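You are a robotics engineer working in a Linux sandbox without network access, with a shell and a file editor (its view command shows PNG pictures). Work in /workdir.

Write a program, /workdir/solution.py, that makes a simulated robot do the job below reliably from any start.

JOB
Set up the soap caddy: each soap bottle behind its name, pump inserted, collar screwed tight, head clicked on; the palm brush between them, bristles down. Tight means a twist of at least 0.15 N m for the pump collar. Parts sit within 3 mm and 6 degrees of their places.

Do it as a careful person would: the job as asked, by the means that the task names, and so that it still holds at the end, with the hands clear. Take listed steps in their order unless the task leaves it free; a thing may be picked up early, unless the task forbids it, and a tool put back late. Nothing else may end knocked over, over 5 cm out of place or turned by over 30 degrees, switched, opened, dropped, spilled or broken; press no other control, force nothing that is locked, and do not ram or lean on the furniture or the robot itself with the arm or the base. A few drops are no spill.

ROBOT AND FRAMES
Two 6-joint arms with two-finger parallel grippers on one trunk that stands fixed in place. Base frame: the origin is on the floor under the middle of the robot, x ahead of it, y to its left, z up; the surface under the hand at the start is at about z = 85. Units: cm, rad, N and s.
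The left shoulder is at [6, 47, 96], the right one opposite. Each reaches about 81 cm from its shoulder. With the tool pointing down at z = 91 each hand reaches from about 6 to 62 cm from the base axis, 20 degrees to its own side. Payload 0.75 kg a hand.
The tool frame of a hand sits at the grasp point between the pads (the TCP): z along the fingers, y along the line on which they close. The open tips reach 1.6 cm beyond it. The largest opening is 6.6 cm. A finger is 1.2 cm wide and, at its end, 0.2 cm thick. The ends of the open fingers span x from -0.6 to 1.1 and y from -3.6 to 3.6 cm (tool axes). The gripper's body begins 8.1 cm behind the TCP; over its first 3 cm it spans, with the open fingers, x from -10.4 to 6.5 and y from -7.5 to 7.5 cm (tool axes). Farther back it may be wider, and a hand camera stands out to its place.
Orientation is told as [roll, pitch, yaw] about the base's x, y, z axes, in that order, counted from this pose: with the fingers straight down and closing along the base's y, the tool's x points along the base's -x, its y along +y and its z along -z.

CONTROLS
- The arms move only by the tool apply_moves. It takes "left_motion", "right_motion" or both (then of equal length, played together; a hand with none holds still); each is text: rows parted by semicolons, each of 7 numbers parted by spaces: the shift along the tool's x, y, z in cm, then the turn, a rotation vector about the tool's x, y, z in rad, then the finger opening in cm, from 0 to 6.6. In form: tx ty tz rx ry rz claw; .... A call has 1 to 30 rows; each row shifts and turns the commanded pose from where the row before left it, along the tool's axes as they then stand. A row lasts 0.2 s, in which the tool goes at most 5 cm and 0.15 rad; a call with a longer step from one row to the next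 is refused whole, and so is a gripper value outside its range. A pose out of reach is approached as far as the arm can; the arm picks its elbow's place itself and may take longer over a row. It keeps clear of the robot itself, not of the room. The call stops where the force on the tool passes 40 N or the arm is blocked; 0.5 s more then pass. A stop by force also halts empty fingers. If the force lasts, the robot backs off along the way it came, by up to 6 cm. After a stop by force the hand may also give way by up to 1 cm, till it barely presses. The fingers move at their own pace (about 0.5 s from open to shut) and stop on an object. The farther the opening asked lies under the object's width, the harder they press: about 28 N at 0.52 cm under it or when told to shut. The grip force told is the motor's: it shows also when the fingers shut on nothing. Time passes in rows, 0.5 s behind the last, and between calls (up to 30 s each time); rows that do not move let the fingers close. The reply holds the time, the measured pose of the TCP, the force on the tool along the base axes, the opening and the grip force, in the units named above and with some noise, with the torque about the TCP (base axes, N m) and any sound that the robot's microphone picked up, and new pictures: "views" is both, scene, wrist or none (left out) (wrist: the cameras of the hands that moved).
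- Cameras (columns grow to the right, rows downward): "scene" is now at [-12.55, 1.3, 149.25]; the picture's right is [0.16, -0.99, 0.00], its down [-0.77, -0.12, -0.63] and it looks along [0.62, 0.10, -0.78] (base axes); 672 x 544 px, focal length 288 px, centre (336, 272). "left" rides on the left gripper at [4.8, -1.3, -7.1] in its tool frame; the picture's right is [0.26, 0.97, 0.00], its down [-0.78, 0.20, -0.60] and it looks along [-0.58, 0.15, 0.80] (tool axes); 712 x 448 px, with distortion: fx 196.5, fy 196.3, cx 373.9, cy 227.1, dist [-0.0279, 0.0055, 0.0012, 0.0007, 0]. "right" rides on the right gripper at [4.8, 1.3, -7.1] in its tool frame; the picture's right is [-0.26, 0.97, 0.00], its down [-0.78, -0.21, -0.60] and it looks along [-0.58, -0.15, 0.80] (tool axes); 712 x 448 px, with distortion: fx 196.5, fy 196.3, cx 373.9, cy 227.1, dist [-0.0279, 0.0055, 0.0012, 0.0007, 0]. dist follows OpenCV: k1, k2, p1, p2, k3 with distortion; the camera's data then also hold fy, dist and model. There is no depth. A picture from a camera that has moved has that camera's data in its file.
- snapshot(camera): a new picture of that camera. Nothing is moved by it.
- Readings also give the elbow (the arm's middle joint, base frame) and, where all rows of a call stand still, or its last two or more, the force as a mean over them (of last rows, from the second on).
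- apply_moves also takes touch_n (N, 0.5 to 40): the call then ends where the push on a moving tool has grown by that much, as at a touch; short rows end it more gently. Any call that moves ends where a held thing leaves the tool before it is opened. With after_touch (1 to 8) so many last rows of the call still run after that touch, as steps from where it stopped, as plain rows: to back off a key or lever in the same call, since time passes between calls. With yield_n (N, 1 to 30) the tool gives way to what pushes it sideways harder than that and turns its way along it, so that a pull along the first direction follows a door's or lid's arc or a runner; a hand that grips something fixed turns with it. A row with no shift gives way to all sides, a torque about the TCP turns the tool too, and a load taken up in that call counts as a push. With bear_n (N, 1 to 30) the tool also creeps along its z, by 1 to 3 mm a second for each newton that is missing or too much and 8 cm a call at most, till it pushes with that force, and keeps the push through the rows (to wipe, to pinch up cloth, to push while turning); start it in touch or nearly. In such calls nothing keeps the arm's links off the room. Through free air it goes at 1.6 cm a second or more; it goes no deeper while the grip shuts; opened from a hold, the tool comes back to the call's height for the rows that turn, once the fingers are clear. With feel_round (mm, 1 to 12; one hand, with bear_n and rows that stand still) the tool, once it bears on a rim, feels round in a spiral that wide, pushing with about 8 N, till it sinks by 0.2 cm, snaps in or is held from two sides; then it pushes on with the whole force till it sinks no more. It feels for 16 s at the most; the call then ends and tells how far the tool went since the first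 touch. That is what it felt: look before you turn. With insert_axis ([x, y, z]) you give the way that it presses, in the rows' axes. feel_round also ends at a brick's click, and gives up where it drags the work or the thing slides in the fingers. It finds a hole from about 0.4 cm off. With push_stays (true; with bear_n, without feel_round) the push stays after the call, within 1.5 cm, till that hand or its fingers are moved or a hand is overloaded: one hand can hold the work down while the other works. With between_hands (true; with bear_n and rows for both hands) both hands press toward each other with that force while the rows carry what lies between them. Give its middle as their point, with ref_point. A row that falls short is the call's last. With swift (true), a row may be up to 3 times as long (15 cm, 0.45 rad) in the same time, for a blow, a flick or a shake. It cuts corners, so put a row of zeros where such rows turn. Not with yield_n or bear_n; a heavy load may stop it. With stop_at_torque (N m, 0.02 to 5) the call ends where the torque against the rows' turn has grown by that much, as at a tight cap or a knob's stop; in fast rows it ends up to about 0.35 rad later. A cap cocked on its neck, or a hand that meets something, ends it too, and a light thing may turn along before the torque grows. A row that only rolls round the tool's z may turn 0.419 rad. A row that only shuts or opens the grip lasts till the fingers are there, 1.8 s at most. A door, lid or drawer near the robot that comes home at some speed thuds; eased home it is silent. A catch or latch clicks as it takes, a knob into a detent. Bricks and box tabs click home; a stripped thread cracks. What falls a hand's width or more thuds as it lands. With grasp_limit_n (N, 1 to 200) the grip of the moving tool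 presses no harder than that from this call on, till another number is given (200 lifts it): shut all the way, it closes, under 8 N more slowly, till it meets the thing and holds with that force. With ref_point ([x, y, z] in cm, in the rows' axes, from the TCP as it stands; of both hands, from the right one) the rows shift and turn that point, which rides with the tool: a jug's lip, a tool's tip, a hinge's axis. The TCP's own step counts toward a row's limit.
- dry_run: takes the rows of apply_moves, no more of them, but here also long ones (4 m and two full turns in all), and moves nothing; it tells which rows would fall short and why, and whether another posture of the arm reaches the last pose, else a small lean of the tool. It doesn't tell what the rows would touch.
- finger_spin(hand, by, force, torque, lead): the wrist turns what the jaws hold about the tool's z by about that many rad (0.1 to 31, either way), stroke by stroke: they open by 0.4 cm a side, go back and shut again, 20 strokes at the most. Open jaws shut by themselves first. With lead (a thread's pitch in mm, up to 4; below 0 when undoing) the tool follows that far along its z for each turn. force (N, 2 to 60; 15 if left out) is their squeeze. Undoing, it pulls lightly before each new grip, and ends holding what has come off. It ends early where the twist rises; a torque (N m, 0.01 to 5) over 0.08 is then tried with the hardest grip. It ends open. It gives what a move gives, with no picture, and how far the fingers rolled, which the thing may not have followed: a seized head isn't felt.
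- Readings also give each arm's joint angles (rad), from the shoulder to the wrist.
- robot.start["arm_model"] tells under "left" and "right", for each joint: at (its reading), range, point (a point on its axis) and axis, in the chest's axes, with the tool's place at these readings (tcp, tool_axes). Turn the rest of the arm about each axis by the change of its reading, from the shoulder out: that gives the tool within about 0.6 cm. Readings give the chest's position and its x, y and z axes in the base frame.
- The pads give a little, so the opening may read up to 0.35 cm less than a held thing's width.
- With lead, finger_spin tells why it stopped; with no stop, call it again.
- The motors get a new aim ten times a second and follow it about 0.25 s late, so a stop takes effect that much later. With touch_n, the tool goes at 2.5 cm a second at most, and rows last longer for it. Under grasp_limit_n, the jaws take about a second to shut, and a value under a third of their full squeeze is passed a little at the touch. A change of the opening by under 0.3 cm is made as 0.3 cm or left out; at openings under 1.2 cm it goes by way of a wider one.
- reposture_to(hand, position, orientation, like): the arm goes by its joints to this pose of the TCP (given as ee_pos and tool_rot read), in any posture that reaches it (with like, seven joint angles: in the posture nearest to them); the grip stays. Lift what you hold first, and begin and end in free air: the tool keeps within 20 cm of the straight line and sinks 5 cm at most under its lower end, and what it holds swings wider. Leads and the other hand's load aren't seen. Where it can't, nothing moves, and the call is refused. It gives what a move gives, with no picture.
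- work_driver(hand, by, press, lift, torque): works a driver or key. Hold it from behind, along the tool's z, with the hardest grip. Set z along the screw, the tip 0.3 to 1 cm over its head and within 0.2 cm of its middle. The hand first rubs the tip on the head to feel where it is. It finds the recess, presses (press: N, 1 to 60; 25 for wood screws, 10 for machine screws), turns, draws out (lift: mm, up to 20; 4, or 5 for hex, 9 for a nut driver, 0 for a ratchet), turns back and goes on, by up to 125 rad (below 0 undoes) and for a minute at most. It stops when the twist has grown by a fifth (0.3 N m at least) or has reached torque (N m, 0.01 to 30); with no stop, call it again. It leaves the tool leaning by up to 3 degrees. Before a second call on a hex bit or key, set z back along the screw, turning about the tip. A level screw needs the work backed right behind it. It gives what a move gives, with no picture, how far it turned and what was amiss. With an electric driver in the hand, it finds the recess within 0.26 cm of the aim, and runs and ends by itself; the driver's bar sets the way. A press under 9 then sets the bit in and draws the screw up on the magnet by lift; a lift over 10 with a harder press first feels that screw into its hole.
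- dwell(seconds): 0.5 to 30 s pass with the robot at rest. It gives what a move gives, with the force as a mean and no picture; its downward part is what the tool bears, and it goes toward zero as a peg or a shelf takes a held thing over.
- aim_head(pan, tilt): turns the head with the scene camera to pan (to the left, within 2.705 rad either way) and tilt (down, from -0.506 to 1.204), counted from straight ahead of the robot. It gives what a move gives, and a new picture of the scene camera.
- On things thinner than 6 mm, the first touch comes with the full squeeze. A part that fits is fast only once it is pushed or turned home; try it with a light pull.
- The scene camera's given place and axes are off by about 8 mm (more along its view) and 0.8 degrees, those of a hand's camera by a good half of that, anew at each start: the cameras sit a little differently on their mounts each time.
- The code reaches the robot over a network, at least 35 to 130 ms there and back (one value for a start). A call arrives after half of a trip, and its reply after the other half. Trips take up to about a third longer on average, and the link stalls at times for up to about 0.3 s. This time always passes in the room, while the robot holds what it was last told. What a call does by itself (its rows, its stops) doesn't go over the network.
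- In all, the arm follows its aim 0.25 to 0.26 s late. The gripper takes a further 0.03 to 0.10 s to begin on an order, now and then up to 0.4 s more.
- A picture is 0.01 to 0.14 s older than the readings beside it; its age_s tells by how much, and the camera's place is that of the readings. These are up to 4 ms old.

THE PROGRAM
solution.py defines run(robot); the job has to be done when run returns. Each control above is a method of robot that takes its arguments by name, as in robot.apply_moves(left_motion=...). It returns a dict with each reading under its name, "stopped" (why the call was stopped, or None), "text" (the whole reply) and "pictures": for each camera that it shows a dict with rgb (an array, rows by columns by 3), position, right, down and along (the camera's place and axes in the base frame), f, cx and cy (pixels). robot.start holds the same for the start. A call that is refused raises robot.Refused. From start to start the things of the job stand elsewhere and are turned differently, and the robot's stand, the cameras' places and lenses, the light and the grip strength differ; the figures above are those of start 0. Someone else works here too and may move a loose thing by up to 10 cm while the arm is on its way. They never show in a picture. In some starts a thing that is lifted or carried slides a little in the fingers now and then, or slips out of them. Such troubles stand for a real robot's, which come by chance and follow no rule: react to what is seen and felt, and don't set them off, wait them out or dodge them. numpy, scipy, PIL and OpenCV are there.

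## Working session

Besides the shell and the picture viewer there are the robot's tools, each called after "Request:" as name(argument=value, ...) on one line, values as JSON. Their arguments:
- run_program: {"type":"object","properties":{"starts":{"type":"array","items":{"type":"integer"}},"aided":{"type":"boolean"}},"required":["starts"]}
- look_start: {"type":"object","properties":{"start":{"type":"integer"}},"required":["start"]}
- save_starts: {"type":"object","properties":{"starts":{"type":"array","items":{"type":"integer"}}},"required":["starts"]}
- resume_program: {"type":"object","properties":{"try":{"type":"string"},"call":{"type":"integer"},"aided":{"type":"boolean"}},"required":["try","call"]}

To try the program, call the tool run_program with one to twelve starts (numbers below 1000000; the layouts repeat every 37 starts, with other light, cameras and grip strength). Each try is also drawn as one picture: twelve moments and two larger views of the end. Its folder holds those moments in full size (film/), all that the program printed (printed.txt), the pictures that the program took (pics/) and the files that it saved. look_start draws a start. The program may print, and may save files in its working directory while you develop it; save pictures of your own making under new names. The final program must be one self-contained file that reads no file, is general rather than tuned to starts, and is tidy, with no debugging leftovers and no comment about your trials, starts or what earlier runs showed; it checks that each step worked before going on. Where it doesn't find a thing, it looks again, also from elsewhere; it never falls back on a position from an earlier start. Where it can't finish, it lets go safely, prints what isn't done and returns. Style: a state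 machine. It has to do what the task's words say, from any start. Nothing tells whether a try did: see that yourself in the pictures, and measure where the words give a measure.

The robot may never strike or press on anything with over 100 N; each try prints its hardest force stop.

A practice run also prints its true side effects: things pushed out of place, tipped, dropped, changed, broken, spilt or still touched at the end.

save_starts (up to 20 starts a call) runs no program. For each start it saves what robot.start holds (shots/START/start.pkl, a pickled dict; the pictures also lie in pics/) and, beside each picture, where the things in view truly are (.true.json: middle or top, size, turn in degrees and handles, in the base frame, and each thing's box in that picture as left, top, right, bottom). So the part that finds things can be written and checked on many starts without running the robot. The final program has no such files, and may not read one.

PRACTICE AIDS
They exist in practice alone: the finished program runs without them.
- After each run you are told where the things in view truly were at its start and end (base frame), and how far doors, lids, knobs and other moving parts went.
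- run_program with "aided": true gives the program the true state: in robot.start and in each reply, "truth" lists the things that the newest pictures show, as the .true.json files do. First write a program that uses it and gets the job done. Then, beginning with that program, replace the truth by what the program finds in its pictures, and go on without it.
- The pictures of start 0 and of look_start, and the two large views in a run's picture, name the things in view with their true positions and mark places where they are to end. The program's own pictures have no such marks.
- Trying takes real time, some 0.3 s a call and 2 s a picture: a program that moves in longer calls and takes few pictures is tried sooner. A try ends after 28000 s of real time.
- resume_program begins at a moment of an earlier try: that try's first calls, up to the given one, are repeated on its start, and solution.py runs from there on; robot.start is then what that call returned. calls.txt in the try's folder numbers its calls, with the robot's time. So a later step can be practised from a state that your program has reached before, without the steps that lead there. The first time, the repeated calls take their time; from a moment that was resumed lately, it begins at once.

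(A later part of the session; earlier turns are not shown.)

```bash
cd /workdir && wc -l src/*.py && cat src/a_geometry.py src/b_arm.py
```

```text
  165 src/a_geometry.py
  250 src/b_arm.py
  304 src/c_things.py
  104 src/d_calib.py
  297 src/e_plan.py
  155 src/f_scene.py
  604 src/g_job.py
 1879 total
from contextlib import suppress
from enum import Enum, auto
from itertools import product
from typing import NamedTuple

import cv2
import numpy as np
from scipy.spatial import cKDTree
from scipy.spatial.transform import Rotation

UP = np.array([0.0, 0.0, 1.0])
TOOL_DOWN = np.diag([-1.0, 1.0, -1.0])
COUNTER = 85.0
NOTHING = np.zeros((0, 3))


# ---------------------------------------------------------------- geometry

def turn(vector):
    """Rotation matrix of a rotation vector."""
    return cv2.Rodrigues(np.array(vector, float))[0]


def turn_vector(matrix):
    return Rotation.from_matrix(matrix).as_rotvec()


def about(axis, angles):
    """Rotation matrices about one of the frame's axes."""
    matrices, a, b = np.zeros(np.shape(angles) + (3, 3)), (axis + 1) % 3, (axis + 2) % 3
    matrices[..., axis, axis] = 1
    matrices[..., a, a] = matrices[..., b, b] = np.cos(angles)
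    matrices[..., b, a], matrices[..., a, b] = np.sin(angles), -np.sin(angles)
    return matrices


def about_y(angles):
    return about(1, angles)


def about_z(angles):
    return about(2, angles)


def inverse(rotations):
    return np.swapaxes(rotations, -1, -2)


def leaning(heading, lean, roll=0.0):
    """Tool axes with the fingers leaning from straight down toward a heading."""
    return about_z(heading) @ about_y(-lean) @ TOOL_DOWN @ about_z(roll)


def unit(vector):
    return vector / (np.linalg.norm(vector, axis=-1, keepdims=True) + 1e-12)


def wrap(angle):
    return (angle + np.pi) % (2 * np.pi) - np.pi


def norm(vector):
    return float(np.linalg.norm(vector))


def ramp(value, zero, one):
    return np.clip((value - zero) / (one - zero), 0, 1)


def cross(a, b):
    a, b = np.asarray(a), np.asarray(b)
    return a[..., [1, 2, 0]] * b[..., [2, 0, 1]] - a[..., [2, 0, 1]] * b[..., [1, 2, 0]]


def sample(image, pixels):
    """Bilinear image values at an array of pixel positions."""
    flat = pixels.reshape(-1, 2).astype(np.float32)
    count = len(flat)
    grid = np.resize(flat, (count // 1024 + 1, 1024, 2))
    values = cv2.remap(image, grid[..., 0], grid[..., 1], cv2.INTER_LINEAR,
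                       borderMode=cv2.BORDER_REPLICATE)
    return values.reshape((-1,) + image.shape[2:])[:count].reshape(pixels.shape[:-1] + image.shape[2:])


class View:
    """One picture with its lens and the best known pose of its camera."""

    def __init__(self, picture):
        self.rgb = picture["rgb"]
        self.position = np.array(picture["position"], float)
        axes = np.array([picture["right"], picture["down"], picture["along"]], float).T
        self.axes = Rotation.from_matrix(axes).as_matrix()
        self.focal = np.array([picture["f"], picture.get("fy", picture["f"])], float)
        self.centre = np.array([picture["cx"], picture["cy"]], float) - 0.5
        self.distortion = np.array(picture.get("dist", np.zeros(5)), float)
        self.colour = cv2.GaussianBlur(self.rgb.astype(np.float32), (0, 0), 0.7)
        self.free = np.zeros(self.rgb.shape[:2], np.float32)
        self.free[4:-4, 4:-4] = 1.0
        self.arm = self.joints = None
        self.channels = {}

    def tint(self, colour):
        """The picture mixed into the one channel in which a colour stands out."""
        return self.kept(colour.mix, lambda: self.colour @ np.float32(colour.mix))

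    def likeness(self, colour):
        """How much each pixel looks like a colour, from 0 to 1."""
        def work_out():
            red, green, blue = np.moveaxis(np.log(self.colour + 4), -1, 0)
            like = ramp(self.colour.max(-1), *colour.bright)
            for ratio, (least, most) in ((red - green, colour.red), (blue - green, colour.blue)):
                like *= ramp(np.maximum(least - ratio, ratio - most), 0.1, 0.0)
            return like
        return self.kept(colour, work_out)

    def kept(self, key, work_out):
        if key not in self.channels:
            self.channels[key] = work_out()
        return self.channels[key]

    def local(self, points):
        return (np.asarray(points, float) - self.position) @ self.axes

    def pixels(self, local):
        depth = np.maximum(local[..., 2], 0.3)
        x, y = np.clip(local[..., 0] / depth, -3, 3), np.clip(local[..., 1] / depth, -3, 3)
        k1, k2, p1, p2, k3 = self.distortion
        r2 = x * x + y * y
        gain = 1 + r2 * (k1 + r2 * (k2 + r2 * k3))
        u = x * gain + 2 * p1 * x * y + p2 * (r2 + 2 * x * x)
        v = y * gain + p1 * (r2 + 2 * y * y) + 2 * p2 * x * y
        return np.stack([u, v], -1) * self.focal + self.centre

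    def project(self, points):
        return self.pixels(self.local(points))

    def rays(self, pixels):
        lens = np.array([[self.focal[0], 0, self.centre[0]], [0, self.focal[1], self.centre[1]], [0, 0, 1]])
        flat = cv2.undistortPointsIter(np.asarray(pixels, float).reshape(-1, 1, 2), lens,
                                       self.distortion, None, None, (3, 30, 1e-5)).reshape(-1, 2)
        return np.c_[flat, np.ones(len(flat))] @ self.axes.T

    def on_level(self, pixels, height):
        """Where the pixels' rays meet the level plane at this height."""
        rays = self.rays(pixels)
        return self.position + rays * ((height - self.position[2]) / np.minimum(rays[:, 2], -1e-6))[:, None]

    def sees(self, points):
        return (sample(self.free, self.project(points)) > 0.99) & (self.local(points)[..., 2] > 1)

    def cover(self, points, margin):
        """Mask of the pixels that the points' hull covers, with a margin in pixels."""
        local, mask = self.local(points), np.zeros(self.free.shape, np.uint8)
        if (local[:, 2] > 0.3).any():
            hull = cv2.convexHull(np.int32(self.pixels(local[local[:, 2] > 0.3]).round()))
            cv2.polylines(cv2.fillConvexPoly(mask, hull, 1), [hull], True, 1, 2 * margin + 1)
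        return mask > 0

    def outline(self, points, tangents, outward):
        """Pixels of points on an outline, and its outward normals in the picture."""
        pixels = self.project(points)
        along = self.project(points + 0.02 * tangents) - pixels
        normals = unit(np.c_[along[:, 1], -along[:, 0]])
        side = ((self.project(points + 0.02 * outward) - pixels) * normals).sum(1)
        return pixels, normals * np.where(side < 0, -1.0, 1.0)[:, None]


# ---------------------------------------------------------------- arms

MOVING_JOINTS = [0, 1, 3, 4, 5, 6]
JOINT_PLAY = np.radians([0.32, 0.72, 0.40, 0.14, 0.14, 0.16])
JOINT_STIFFNESS = np.array([50.0, 265.0, 250.0, 40.0, 60.0, 15.0])
OPEN = 6.6
# Cross sections of a finger: z, least and most x, and its inner and outer face beyond half the opening.
FINGER = np.array([[1.6, -0.35, 0.9, 0.0, 0.3], [-1.5, -1.3, 1.7, 0.2, 1.5], [-4.0, -2.1, 2.3, 0.4, 2.6],
                   [-5.2, -2.5, 3.0, 0.5, 2.9], [-6.0, -2.4, 2.7, 0.55, 2.9], [-8.1, -2.4, 2.5, 0.55, 2.9]])


class Setback(Exception):
    """A step did not go as planned."""


class Shortfall(Setback):
    """A hand touched nothing, but did not get to where it was sent."""


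def finger_corners(section, gap, side):
    z, least, most, inner, outer = section
    return np.array([[x, side * (gap / 2 + y), z] for x in (least, most) for y in (inner, outer)])


class Arm:
    """Kinematics and motion of one arm. Poses are true poses; joints are as the motors read them."""

    def __init__(self, robot, name):
        self.robot, self.name = robot, name
        model = robot.start["arm_model"][name]
        shoulder, elbow, wrist = np.array(model["point"])[[1, 3, 5]]
        self.shoulder = shoulder + robot.start["chest position"]
        self.side, self.sense = np.sign(shoulder[1]), np.sign(model["axis"][0][2])
        self.upper, self.fore, self.hand = norm(elbow - shoulder), norm(wrist - elbow), norm(model["tcp"] - wrist)
        self.bend = np.arctan2(cross(UP, elbow - shoulder) @ model["axis"][1], (elbow - shoulder)[2]) - model["at"][1]
        self.limits = np.array(model["range"])[MOVING_JOINTS]
        point, axes = self.chain(np.array(model["at"])[MOVING_JOINTS])[:2]
        camera = View(robot.start["pictures"][name])
        self.given_mount = (camera.position - point) @ axes, axes.T @ camera.axes
        # Joint offsets, shift of the arm's foot, shift and turn of the camera on its mount.
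        self.errors = np.zeros(15)
        self.opening, self.partner, self.heard, self.mishaps = OPEN, None, "", []
        self.read(robot.start)
        self.forget_command()
        self.view_in(robot.start)

    # Kinematics, for one set of joint angles or for arrays of them

    def chain(self, joints):
        """The TCP's pose and the joints' pivots and axes for exact joint angles."""
        waist, shoulder, elbow, twist, pitch, roll = np.moveaxis(joints, -1, 0)
        base = about_z(self.sense * waist)
        forearm = base @ about_y(shoulder + elbow) @ about_z(self.sense * twist)
        tool = forearm @ about_y(pitch) @ about_z(self.sense * roll)
        elbow_at = self.shoulder + self.upper * (base @ about_y(shoulder + self.bend))[..., 2]
        wrist_at = elbow_at + self.fore * forearm[..., 2]
        pivots = np.broadcast_arrays(self.shoulder, self.shoulder, elbow_at, wrist_at, wrist_at, wrist_at)
        hinges = (self.sense * base[..., 2], base[..., 1], base[..., 1],
                  self.sense * forearm[..., 2], forearm[..., 1], self.sense * tool[..., 2])
        return wrist_at + self.hand * tool[..., 2], tool, np.stack(pivots, -2), np.stack(hinges, -2)

    def true_chain(self, joints):
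        point, axes, pivots, hinges = self.chain(joints + self.errors[:6])
        return point + self.errors[6:9], axes, pivots + self.errors[6:9], hinges

    def pose(self, joints=None):
        return self.true_chain(self.joints if joints is None else joints)[:2]

    def mount(self):
        return self.given_mount[0] + self.errors[9:12], turn(self.errors[12:15]) @ self.given_mount[1]

    def camera_pose(self, joints):
        (point, axes), (offset, rotation) = self.pose(joints), self.mount()
        return point + axes @ offset, axes @ rotation

    def reach(self, wrist):
        """The first three exact joint angles that take the wrist to a point, or as near as it gets."""
        x, y, z = np.moveaxis(wrist - self.shoulder, -1, 0)
        cosine = (x * x + y * y + z * z - self.upper ** 2 - self.fore ** 2) / (2 * self.upper * self.fore)
        fold = np.arccos(np.clip(cosine, -1, 1))
        raised = np.arctan2(np.hypot(x, y), z) - np.arctan2(self.fore * np.sin(fold), self.upper + self.fore * np.cos(fold))
        return self.sense * np.arctan2(y, x), raised - self.bend, fold + self.bend

    def solve(self, points, axes, seed=np.zeros(6)):
        """Joint paths through rows of poses, with the wrist turning on smoothly from the seed."""
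        waist, shoulder, elbow = self.reach(points - self.errors[6:9] - self.hand * axes[..., 2])
        wrist = inverse(about_z(self.sense * waist) @ about_y(shoulder + elbow)) @ axes

        def continued(angles, first, period):
            return np.unwrap(np.concatenate([np.full_like(angles[..., :1], first), angles], -1), period=period)[..., 1:]

        bearing = self.sense * np.arctan2(wrist[..., 1, 2], wrist[..., 0, 2])
        twist = continued(bearing, seed[3], np.pi)
        pitch = np.arccos(np.clip(wrist[..., 2, 2], -1, 1)) * np.cos(twist - bearing)
        roll = self.sense * np.arctan2(wrist[..., 2, 1], -wrist[..., 2, 0]) + twist - bearing
        return np.stack([waist, shoulder, elbow, twist, pitch, continued(roll, seed[5], 2 * np.pi)], -1) - self.errors[:6]

    def postures(self, points, axes, seed=np.zeros(6)):
        """Joints for poses that do not follow one another."""
        return self.solve(points[..., None, :], axes[..., None, :, :], seed)[..., 0, :]

    def strain(self, joints):
        """How awkward postures are: zero at ease, more where motions have failed, infinite where the arm cannot work."""
        room = np.minimum(joints - self.limits[:, 0], self.limits[:, 1] - joints).min(-1)
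        elbow, pitch = joints[..., 2], np.abs(joints[..., 4] + self.errors[4] / 2) - abs(self.errors[4] / 2)
        awkward = ramp(room, 0.4, 0.1) + 3 * ramp(elbow, 1.0, 0.4) ** 2 + 2 * ramp(pitch, 0.5, 0.15) ** 2
        for mishap in self.mishaps:
            awkward = awkward + 1.5 * ramp(np.linalg.norm(joints - mishap, axis=-1), 0.8, 0.2)
        return np.where((room > 0.06) & (elbow > 0.46) & (pitch > 0.2), awkward, np.inf)

    def heading_to(self, point):
        return np.arctan2(point[..., 1] - self.shoulder[1], point[..., 0] - self.shoulder[0])

    def line(self, point, axes, seed=None, step=1.0):
        """Joint path along a straight line to a pose."""
        seed = self.joints if seed is None else seed
        at, at_axes = self.pose(seed)
        rotation = turn_vector(axes @ at_axes.T)
        count = int(max(1, np.ceil(norm(point - at) / step), np.ceil(norm(rotation) / 0.1)))
        shares = np.arange(1, count + 1)[:, None] / count
        path = self.solve(at + shares * (point - at), Rotation.from_rotvec(shares * rotation).as_matrix() @ at_axes, seed)
        if norm(self.pose(path[-1])[0] - point) > 0.5 or np.abs(np.diff(np.vstack([seed, path]), axis=0)).max() > 0.7:
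            raise Setback("the arm cannot follow a straight line here")
        return path

    def sweep(self, start, goal):
        """Joint path that turns all joints evenly to the goal. Through a straight wrist, only its pitch changes."""
        stops, path = [start, goal], []
        if start[4] * goal[4] < 0:
            straight = start + (goal - start) * start[4] / (start[4] - goal[4])
            stops[1:1] = [straight + 0.22 * np.sign(end[4]) * np.eye(6)[4] for end in stops]
        for first, last in zip(stops, stops[1:]):
            points, axes = self.pose(np.linspace(first, last, 7))
            size = max(np.linalg.norm(np.diff(points, axis=0), axis=1).max() / 3.5,
                       np.linalg.norm(turn_vector(axes[1:] @ inverse(axes[:-1])), axis=1).max() / 0.11)
            count = int(max(1, np.ceil(6 * size), np.ceil(np.abs(last - first).max() / 0.15)))
            path.append(np.linspace(first, last, count + 1)[1:])
        return np.vstack(path)

    # Readings

    def read(self, reply):
        self.reply, name = reply, self.name
        self.gap = reply[name + "_finger_gap"]
        self.force = np.array(reply.get(name + "_mean force", reply[name + "_wrist_force"]))
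        self.torque = np.array(reply[name + "_ft_torque"])
        self.joints = np.array(reply[name + "_joint angles"])[MOVING_JOINTS]
        if self.joints[2] > 0.7:
            wrist = reply[name + "_ee_pos"] - self.hand * self.chain(self.joints)[1][:, 2]
            self.joints[:3] = (self.joints[:3] + self.reach(wrist)) / 2

    def note(self, reply):
        """Take in the reply to a motion; it is a setback if that was cut short."""
        self.read(reply)
        self.partner.read(reply)
        self.heard += str(reply.get("heard", ""))
        if reply["stopped"] or "out of reach" in reply["text"]:
            if "left the tool" not in reply["text"]:
                self.mishaps.append(self.goal)
            self.forget_command()
            raise Setback(reply["stopped"]) if reply["stopped"] else Shortfall(f"the {self.name} hand fell short")
        return reply

    def call(self, rows, **options):
        return self.note(self.robot.apply_moves(**{self.name + "_motion": ";".join(rows)}, **options))

    def view_in(self, reply):
        """The hand camera's view in a reply, with the hand's own fingers struck from it."""
        view = View(reply["pictures"][self.name])
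        view.arm, view.joints = self, self.joints
        view.position, view.axes = self.camera_pose(self.joints)
        point, axes = self.pose()
        for side, (near, far) in product((-1, 1), zip(FINGER, FINGER[1:])):
            corners = np.vstack([finger_corners(section, self.gap, side) for section in np.linspace(near, far, 6)])
            view.free[view.cover(point + corners @ axes.T, 4)] = 0
        self.lens = view
        return view

    def look(self):
        return self.view_in(self.call([f"0 0 0 0 0 0 {self.opening:.2f}"], views="wrist"))

    # Motion. The command is the goal, plus the lag that the joints' friction takes up, plus a load.

    def send(self, rows):
        for first in range(0, len(rows), 30):
            self.call(rows[first:first + 30])

    def forget_command(self):
        self.goal, self.lag, self.load, self.run = self.joints, np.zeros(6), np.zeros(6), np.zeros(6)

    def rows(self, aims):
        """Rows that take the command through these joint angles."""
        points, axes = self.chain(np.array(aims))[:2]
        rows = []
        for shift, frame, rotation in zip(np.diff(points, axis=0), axes, turn_vector(inverse(axes[:-1]) @ axes[1:])):
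            count = int(max(1, np.ceil(norm(shift) / 4.8), np.ceil(norm(rotation) / 0.145)))
            for k in range(count):
                values = *(shift @ frame @ turn(rotation * k / count) / count), *rotation / count, self.opening
                rows.append(" ".join(f"{value:.5f}" for value in values))
        return rows

    def anchor(self):
        """Count on from where the arm has got to, so that its sag is made up for."""
        slack = np.clip(self.goal + self.lag - self.joints, -JOINT_PLAY, JOINT_PLAY)
        self.goal, self.lag = self.joints, np.where(np.abs(self.run) > 0.03, self.lag, slack)

    def follow(self, path, rest=0, touching=False, push=0.0):
        """Run along a joint path, bearing down with a push in newtons."""
        if not touching:
            self.anchor()
        aims = [self.goal + self.lag + self.load]
        for joints in path:
            step = np.where(np.abs(joints - self.goal) > 0.0008, joints - self.goal, 0.0)
            self.lag = np.where(step != 0, np.sign(step) * JOINT_PLAY, self.lag)
            self.goal, self.run = self.goal + step, np.where(step * self.run < 0, 0.0, self.run) + step
            point, _, pivots, hinges = self.true_chain(self.goal)
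            self.load = -push * cross(hinges, point - pivots)[:, 2] / 100 / JOINT_STIFFNESS
            aims.append(self.goal + self.lag + self.load)
        self.send(self.rows(aims + aims[-1:] * rest))

    def travel(self, path):
        """Run along a long joint path. A straight wrist is crossed from rest, by the pitch joint alone."""
        path = path[np.r_[np.abs(path[:-1, 4]) > 0.2, True]]
        for stretch in np.split(path, np.flatnonzero(path[1:, 4] * path[:-1, 4] < 0) + 1):
            if stretch[0, 4] * self.joints[4] < 0.02:
                self.follow(np.linspace(self.joints, np.r_[self.joints[:4], stretch[0, 4], self.joints[5]], 5)[1:])
            self.follow(stretch)
        (point, axes), (goal, goal_axes) = self.pose(), self.pose(path[-1])
        if norm(point - goal) > 2.5 or norm(turn_vector(axes @ goal_axes.T)) > 0.2:
            raise Shortfall(f"the {self.name} hand has not arrived")

    def relax(self):
        """Take the command back to where the arm is, so that it presses on nothing."""
        aims = np.linspace(self.goal + self.lag + self.load, self.joints, 3)
        self.forget_command()
        self.send(self.rows(aims))

    def settle(self, point, axes, level=0.1, height=0.2, tries=5):
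        """Creep up on a pose till the readings agree with it."""
        for _ in range(tries):
            at, at_axes = self.pose()
            if norm((at - point)[:2]) < level and abs((at - point)[2]) < height and norm(turn_vector(axes @ at_axes.T)) < 0.02:
                break
            self.follow(self.line(point, axes), rest=1)

    def grip(self, opening):
        self.opening = opening
        self.send([f"0 0 0 0 0 0 {opening:.2f}"] * 3)
```

```bash
cd /workdir && cat src/c_things.py
```

```text
# ---------------------------------------------------------------- things

class Colour(NamedTuple):
    """Log ratios of red and of blue to green, the brightness at which it starts, and a telling channel mix."""
    red: tuple
    blue: tuple
    bright: tuple
    mix: tuple = (0.25, 0.5, 0.25)


WHITE = Colour((-0.1, 0.16), (-0.24, 0.08), (85, 130))
CHROME = Colour((-0.25, 0.3), (-0.4, 0.2), (65, 115))
GREEN = Colour((-1.5, -0.35), (-0.75, -0.25), (30, 50), (-1.5, 1.5, 0.0))
ORANGE = Colour((0.36, 0.8), (-2.0, -0.68), (50, 80), (1.0, 0.0, -1.0))
WOOD = Colour((0.16, 0.36), (-0.58, -0.28), (55, 90), (1.0, 0.0, -1.0))


class Shape:
    """A body of revolution (heights and radii) with boxes on it (middle and half size), in its own axes."""

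    def __init__(self, colour, profile=(), boxes=(), rings=(), two_way=False, bright_top=False):
        self.colour, self.rings, self.two_way, self.bright_top = colour, rings, two_way, bright_top
        self.boxes = np.array(boxes, float).reshape(-1, 2, 3)
        self.profile = np.array([(profile[0][0], 0), *profile, (profile[-1][0], 0)] if profile else []).reshape(-1, 2)
        around = np.linspace(0, 2 * np.pi, 12, endpoint=False)
        self.pieces = [np.vstack([circle(z, r, around) for z, r in np.linspace(a, b, int(norm(b - a) / 1.5) + 2)])
                       for a, b in zip(self.profile, self.profile[1:]) if b[0] > a[0]]
        self.pieces += [box_points(middle, half, 1.5) for middle, half in self.boxes]
        self.skin = np.unique(np.vstack(self.pieces).round(3), axis=0)
        self.height = self.skin[:, 2].max()
        self.radius = np.linalg.norm(self.skin[:, :2], axis=1).max()

    def distance(self, points):
        """Signed distance of points from the surface."""
        nearest = np.full(len(points), np.inf)
        if len(self.profile):
            flat = np.c_[points[:, 2], np.hypot(points[:, 0], points[:, 1])]
            offsets, edges = flat[:, None] - self.profile[:-1], np.diff(self.profile, axis=0)
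            share = np.clip((offsets * edges).sum(-1) / (edges ** 2).sum(-1), 0, 1)
            nearest = np.sqrt(((offsets - share[..., None] * edges) ** 2).sum(-1).min(1))
            nearest[flat[:, 1] < np.interp(flat[:, 0], *self.profile.T, left=-1, right=-1)] *= -1
        for middle, half in self.boxes:
            beyond = np.abs(points - middle) - half
            nearest = np.minimum(nearest, np.linalg.norm(np.maximum(beyond, 0), axis=1) + np.minimum(beyond.max(1), 0))
        return nearest

    def outline(self, eye, step):
        """Points, tangents and outward directions of the edges that show from the eye."""
        if self.rings:
            return join([arc(z, r, np.arange(0, 2 * np.pi, step / r), (0, way)) for z, r, way in self.rings])
        parts = [box_outline(eye, middle, half, step, self.bright_top) for middle, half in self.boxes]
        if self.bright_top:
            return join(parts)
        points, tangents, outward = join(parts + list(revolved_outline(self.profile, eye, step)))
        beside, sight = points + 0.12 * outward, unit(eye - points)
        line = beside[:, None] + np.linspace(-1, 1, 41)[:, None] ** 3 * 11 * sight[:, None]
        bare = self.distance(line.reshape(-1, 3)).reshape(line.shape[:2]).min(1) > 0
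        return points[bare], tangents[bare], outward[bare]


def join(outlines):
    return tuple(np.vstack(column) for column in zip([NOTHING] * 3, *outlines))


def circle(z, radius, angles):
    return np.c_[radius * np.cos(angles), radius * np.sin(angles), np.full(len(angles), z)]


def arc(z, radius, angles, normal):
    return circle(z, radius, angles), circle(0, 1, angles + np.pi / 2), circle(*normal, angles)


def box_points(middle, half, step):
    """Points on the faces of a box."""
    grid = np.stack(np.meshgrid(*[np.linspace(-1, 1, int(2 * size / step) + 2) for size in half]), -1).reshape(-1, 3)
    return middle + grid[np.abs(grid).max(1) > 0.999] * half


def box_outline(eye, middle, half, step, whole_top):
    """The silhouette of a box, and if asked all edges of its top face."""
    eye, parts = eye - middle, []
    for a in range(3):
        b, c = (a + 1) % 3, (a + 2) % 3
        along = np.arange(-half[a] + step * 0.7, half[a] - step / 2, step)
        for sign_b, sign_c in ((-1, -1), (-1, 1), (1, -1), (1, 1)):
            corner = sign_b * np.eye(3)[b] + sign_c * np.eye(3)[c]
            on_top = whole_top and corner[2] > 0
            if on_top or (sign_b * eye[b] > half[b]) != (sign_c * eye[c] > half[c]):
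                parts.append(np.broadcast_arrays(middle + corner * half + along[:, None] * np.eye(3)[a],
                                                 np.eye(3)[a], unit(corner - on_top * UP)))
    return join(parts)


def revolved_outline(profile, eye, step):
    edges = np.diff(profile, axis=0)
    normals = unit(np.c_[-edges[:, 1], edges[:, 0]])
    away, toward = norm(eye[:2]), np.arctan2(eye[1], eye[0])
    for k, ((z, r), edge, (lift, flare)) in enumerate(zip(profile, edges, normals)):
        cosine = (r - lift * (eye[2] - z) / flare) / away if flare > 1e-3 else 2.0
        if abs(cosine) < 1:
            shares = np.arange(step / 2, norm(edge), step)[:, None] / norm(edge)
            for angle in toward + np.array([[-1], [1]]) * np.arccos(cosine):
                along = circle(*edge, angle)
                yield (circle(z, r, angle) + shares * along, np.repeat(unit(along), len(shares), 0),
                       np.repeat(circle(lift, flare, angle), len(shares), 0))
        if k:
            angles = np.arange(0, 2 * np.pi, step / r)
            sight = eye - circle(z, r, angles)
            below, above = ((circle(*normal, angles) * sight).sum(1) > 0 for normal in normals[k - 1:k + 1])
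            yield arc(z, r, angles[below != above], unit(normals[k - 1] + normals[k]))


BOTTLE_PROFILE = [(0.0, 2.5), (0.15, 2.6), (8.3, 2.6), (9.25, 2.45), (10.1, 1.3), (11.48, 1.3), (11.58, 1.2)]
SHAPES = {
    "caddy": Shape(WHITE, boxes=[[(0, 0, 1.55), (10.98, 3.49, 1.39)]], bright_top=True),
    "stand": Shape(WHITE, boxes=[[(0, 0, 0.25), (5.5, 3.0, 0.25)], [(0, 0, 9.1), (5.4, 1.8, 0.3)],
                                 [(5.2, 0, 4.6), (0.2, 1.8, 4.2)], [(-5.2, 0, 4.6), (0.2, 1.8, 4.2)]]),
    "dish bottle": Shape(GREEN, BOTTLE_PROFILE),
    "hand bottle": Shape(ORANGE, BOTTLE_PROFILE),
    "brush": Shape(WOOD, [(0.0, 2.15), (3.0, 2.22), (4.1, 1.2), (4.6, 1.2), (5.9, 1.65), (6.7, 1.6), (7.35, 1.0)]),
    "collar": Shape(CHROME, [(0.0, 1.7), (1.8, 1.7)], rings=[(1.8, 1.68, 1), (1.8, 0.58, -1)]),
    "head": Shape(WHITE, [(0.0, 1.19), (2.0, 1.19), (2.19, 1.0)], [[(2.28, 0, 1.7), (1.3, 0.38, 0.32)]], two_way=True),
    "insert": Shape(WHITE, [(0.0, 0.31), (4.7, 0.31), (5.7, 0.75), (8.5, 0.75), (8.5, 1.25), (8.8, 1.25),
                            (8.8, 0.55), (12.0, 0.55), (12.1, 0.46)], two_way=True),
}


class Thing:
    """A thing's kind and pose (the middle of its foot, and its axes), and the things that it carries."""

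    turned = 0.0       # how far it has been screwed on
    fast = False       # screwed tight or clicked on
    set_aside = False  # taken out of the caddy to be worked on
    doubted = False    # a close look did not bear it out

    def __init__(self, kind, foot, axes=np.eye(3)):
        self.kind, self.shape = kind, SHAPES[kind]
        self.foot, self.axes = np.array(foot, float), axes
        self.carries = []

    def at(self, local):
        return self.foot + np.asarray(local, float) @ self.axes.T

    def local(self, points):
        return (points - self.foot) @ self.axes

    def on_axis(self, height):
        return self.at([0, 0, height])

    def middle(self):
        return self.on_axis(self.shape.height / 2)

    def tilt(self):
        return float(np.arccos(np.clip(self.axes[2, 2], -1, 1)))

    def family(self):
        return [self] + [thing for child in self.carries for thing in child.family()]

    def part(self, kind):
        return next((thing for thing in self.family() if thing.kind == kind), None)

    def place(self, foot, axes):
        """Give the thing a new pose; what it carries goes along."""
        for child in self.carries:
            child.place(foot + axes @ self.local(child.foot), axes @ self.axes.T @ child.axes)
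        self.foot, self.axes = foot, axes

    def moved(self, shift=(0, 0, 0), rotation=np.eye(3), pivot=None):
        """A bare copy, shifted, and turned about a height on its axis."""
        centre = self.middle() if pivot is None else self.on_axis(pivot)
        return Thing(self.kind, centre + shift + rotation @ (self.foot - centre), rotation @ self.axes)

    def cover(self, view):
        """Mask of the pixels that the thing takes up in a view."""
        return np.any([view.cover(self.at(piece), 2) for piece in self.shape.pieces], 0)

    def distance(self, points, within):
        """Signed distance of points from the thing, capped at a limit."""
        local, distances = self.local(points), np.zeros(points.shape[:-1]) + within
        near = ((np.hypot(local[..., 0], local[..., 1]) < self.shape.radius + within)
                & (np.abs(local[..., 2] - self.shape.height / 2) < self.shape.height / 2 + within))
        distances[near] = np.minimum(self.shape.distance(local[near]), distances[near])
        return distances

    def outline(self, view, others=(), step=None):
        """The edges that show in a view, less those that other things hide."""
        step = step or max(0.1, min(0.4, self.shape.radius / 8))
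        points, tangents, outward = (part @ self.axes.T for part in self.shape.outline(self.local(view.position), step))
        points = points + self.foot
        sight = view.position - points
        depths = np.minimum(0.2 + np.linspace(0, 5, 56) ** 2, np.linalg.norm(sight, axis=1)[:, None])
        line = (points + 0.1 * outward)[:, None] + depths[..., None] * unit(sight)[:, None]
        bare = np.ones(len(points), bool)
        for other in others:
            bare &= other.distance(line, 0.2).min(1) > 0.1
        return points[bare], tangents[bare], outward[bare]


# ---------------------------------------------------------------- fitting things to pictures

def find_edges(image, pixels, normals, reach, two_way):
    """Strongest fall (or change) of the image along each normal: the edge pixels and their contrast."""
    steps = np.arange(-reach - 1.5, reach + 1.51, 0.5)
    profile = sample(image, pixels[:, None] + steps[None, :, None] * normals[:, None])
    fall, steps = profile[:, :-4] - profile[:, 4:], steps[2:-2]
    if two_way:
        fall = np.sqrt(np.mean(fall ** 2, -1))
    peaks = fall[:, 1:-1] * (fall[:, 1:-1] >= np.maximum(fall[:, :-2], fall[:, 2:]))
    rows, best = np.arange(len(pixels)), np.argmax(peaks * np.exp(-0.5 * (steps[1:-1] / reach) ** 2), 1)
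    before, peak, after = (fall[rows, best + k] for k in range(3))
    shift = steps[best + 1] + 0.25 * np.clip((before - after) / np.minimum(before - 2 * peak + after, -1e-6), -2, 2)
    return pixels + shift[:, None] * normals, peaks[rows, best]


def match_edges(view, shape, outline, reach, contrast=10):
    """Match an outline to edges. Returns its points with their edge pixels and normals, and how many are in view."""
    spaced = np.unique((view.project(outline[0]) / 1.5).round() @ [10000, 1], return_index=True)[1]
    points, tangents, outward = (part[spaced[view.sees(outline[0][spaced])]] for part in outline)
    pixels, normals = view.outline(points, tangents, outward)
    image = view.colour if shape.two_way else view.tint(shape.colour)
    edges, strength = find_edges(image, pixels, normals, reach, shape.two_way)
    good = (strength > contrast) & (sample(view.free, edges) > 0.99)
    return (points[good], edges[good], normals[good]), len(points)


def misfit_of(view, points, edges, normals):
    """How many pixels each point lies outside its edge, and the gradient of that in space."""
    pixels = view.project(points)
    gradient = [((view.project(points + 0.01 * axis) - pixels) * normals).sum(1) * 100 for axis in np.eye(3)]
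    return ((pixels - edges) * normals).sum(1), np.stack(gradient, 1)


def robust_weights(misfit, scale):
    return 1.0 / (1.0 + (misfit / scale) ** 2)


def slope_of(image, blur):
    """The gradient of a blurred image, scaled so that it gives the height of a step."""
    soft = cv2.GaussianBlur(image, (0, 0), blur)
    return np.dstack([cv2.Sobel(soft, -1, 1, 0), cv2.Sobel(soft, -1, 0, 1)]) * np.float32(0.31 * np.hypot(blur, 0.9))


def uncovered(view, things):
    """The usable part of a picture, less what these things take up."""
    free = view.free.copy()
    for thing in things:
        free[thing.cover(view)] = 0
    return free


def search(view, free, trials, extent):
    """Shift trial poses of a thing over a level range. Returns scored poses, best first, that don't overlap."""
    shape, distance = trials[0].shape, norm(trials[0].middle() - view.position)
    pixel = distance / view.focal[0]
    step = max(min(0.4, max(extent) / 15), shape.radius / 12 * min(1, max(extent) / 4), 1.3 * pixel)
    shifts = np.array(list(product(*(step * np.arange(-(size // step), size // step + 1) for size in extent), [0])))
    like = view.likeness(shape.colour)
    slope, body = slope_of(like, max(0.7, 0.5 * step / pixel)) * free[..., None], like * free
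    found = []
    for trial in trials:
        points, _, outward = trial.outline(view)
        core = (points - 0.3 * outward)[::max(1, len(points) // 14)]
        fill = sample(body, view.project(core + shifts[:, None])).mean(1)
        hopeful, fill = shifts[fill > 0.2], fill[fill > 0.2]
        tiles = np.round(hopeful / (distance / 6)) @ [1000, 1, 0]
        for tile in np.unique(tiles):
            group = hopeful[tiles == tile]
            outline = trial.moved(group.mean(0)).outline(view, step=max(2.5 * pixel, shape.radius / 10))
            if len(outline[0]) < 6:
                continue
            pixels = view.project(outline[0] + (group - group.mean(0))[:, None])
            falls = -(sample(slope, pixels) * view.outline(*outline)[1]).sum(-1)
            scores = 0.8 * np.clip(falls, -0.5, 0.9).mean(1) + 0.2 * fill[tiles == tile]
            found += [(scores[k], trial, group[k]) for k in np.argsort(-scores)[:25]]
    best = []
    for score, trial, shift in sorted(found, key=lambda entry: -entry[0])[:1500]:
        if len(best) < 6 and all(norm(trial.middle() + shift - other.middle()) > 3.0 for _, other in best):
            best.append((float(score), trial.moved(shift)))
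    return best


def fit(thing, views, others, spread, frame=np.eye(3), pivot=None, reaches=(6, 4, 3, 2, 2)):
    """Settle a copy of a thing on the edges in the views. Returns the share of its outline that fits, and the copy.

    spread: how far it may shift along, and turn about, the frame's axes; it turns about the height pivot."""
    spread = np.r_[spread, 0.3] + 1e-5
    change, share = np.zeros(7), 0.0
    for reach in reaches:
        normal, pull, seen, met = np.diag(spread ** -2.0), change / spread ** 2, 0, 0
        centre = thing.middle() if pivot is None else thing.on_axis(pivot)
        for view in views:
            matches, count = match_edges(view, thing.shape, thing.outline(view, others), reach)
            points, (misfit, gradient) = matches[0], misfit_of(view, *matches)
            misfit = misfit + change[6]
            jacobian = np.c_[gradient @ frame, cross(points - centre, gradient) @ frame, np.ones(len(points))]
            weighted = jacobian.T * robust_weights(misfit, reach / 3) * 0.5
            normal, pull = normal + weighted @ jacobian, pull + weighted @ misfit
            seen, met = seen + count, met + (np.abs(misfit) < 1.3).sum()
        step = -np.linalg.solve(normal, pull)
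        thing = thing.moved(frame @ step[:3], turn(frame @ step[3:6]), pivot)
        change, share = change + step, met / max(seen, 25)
    return share, thing
```

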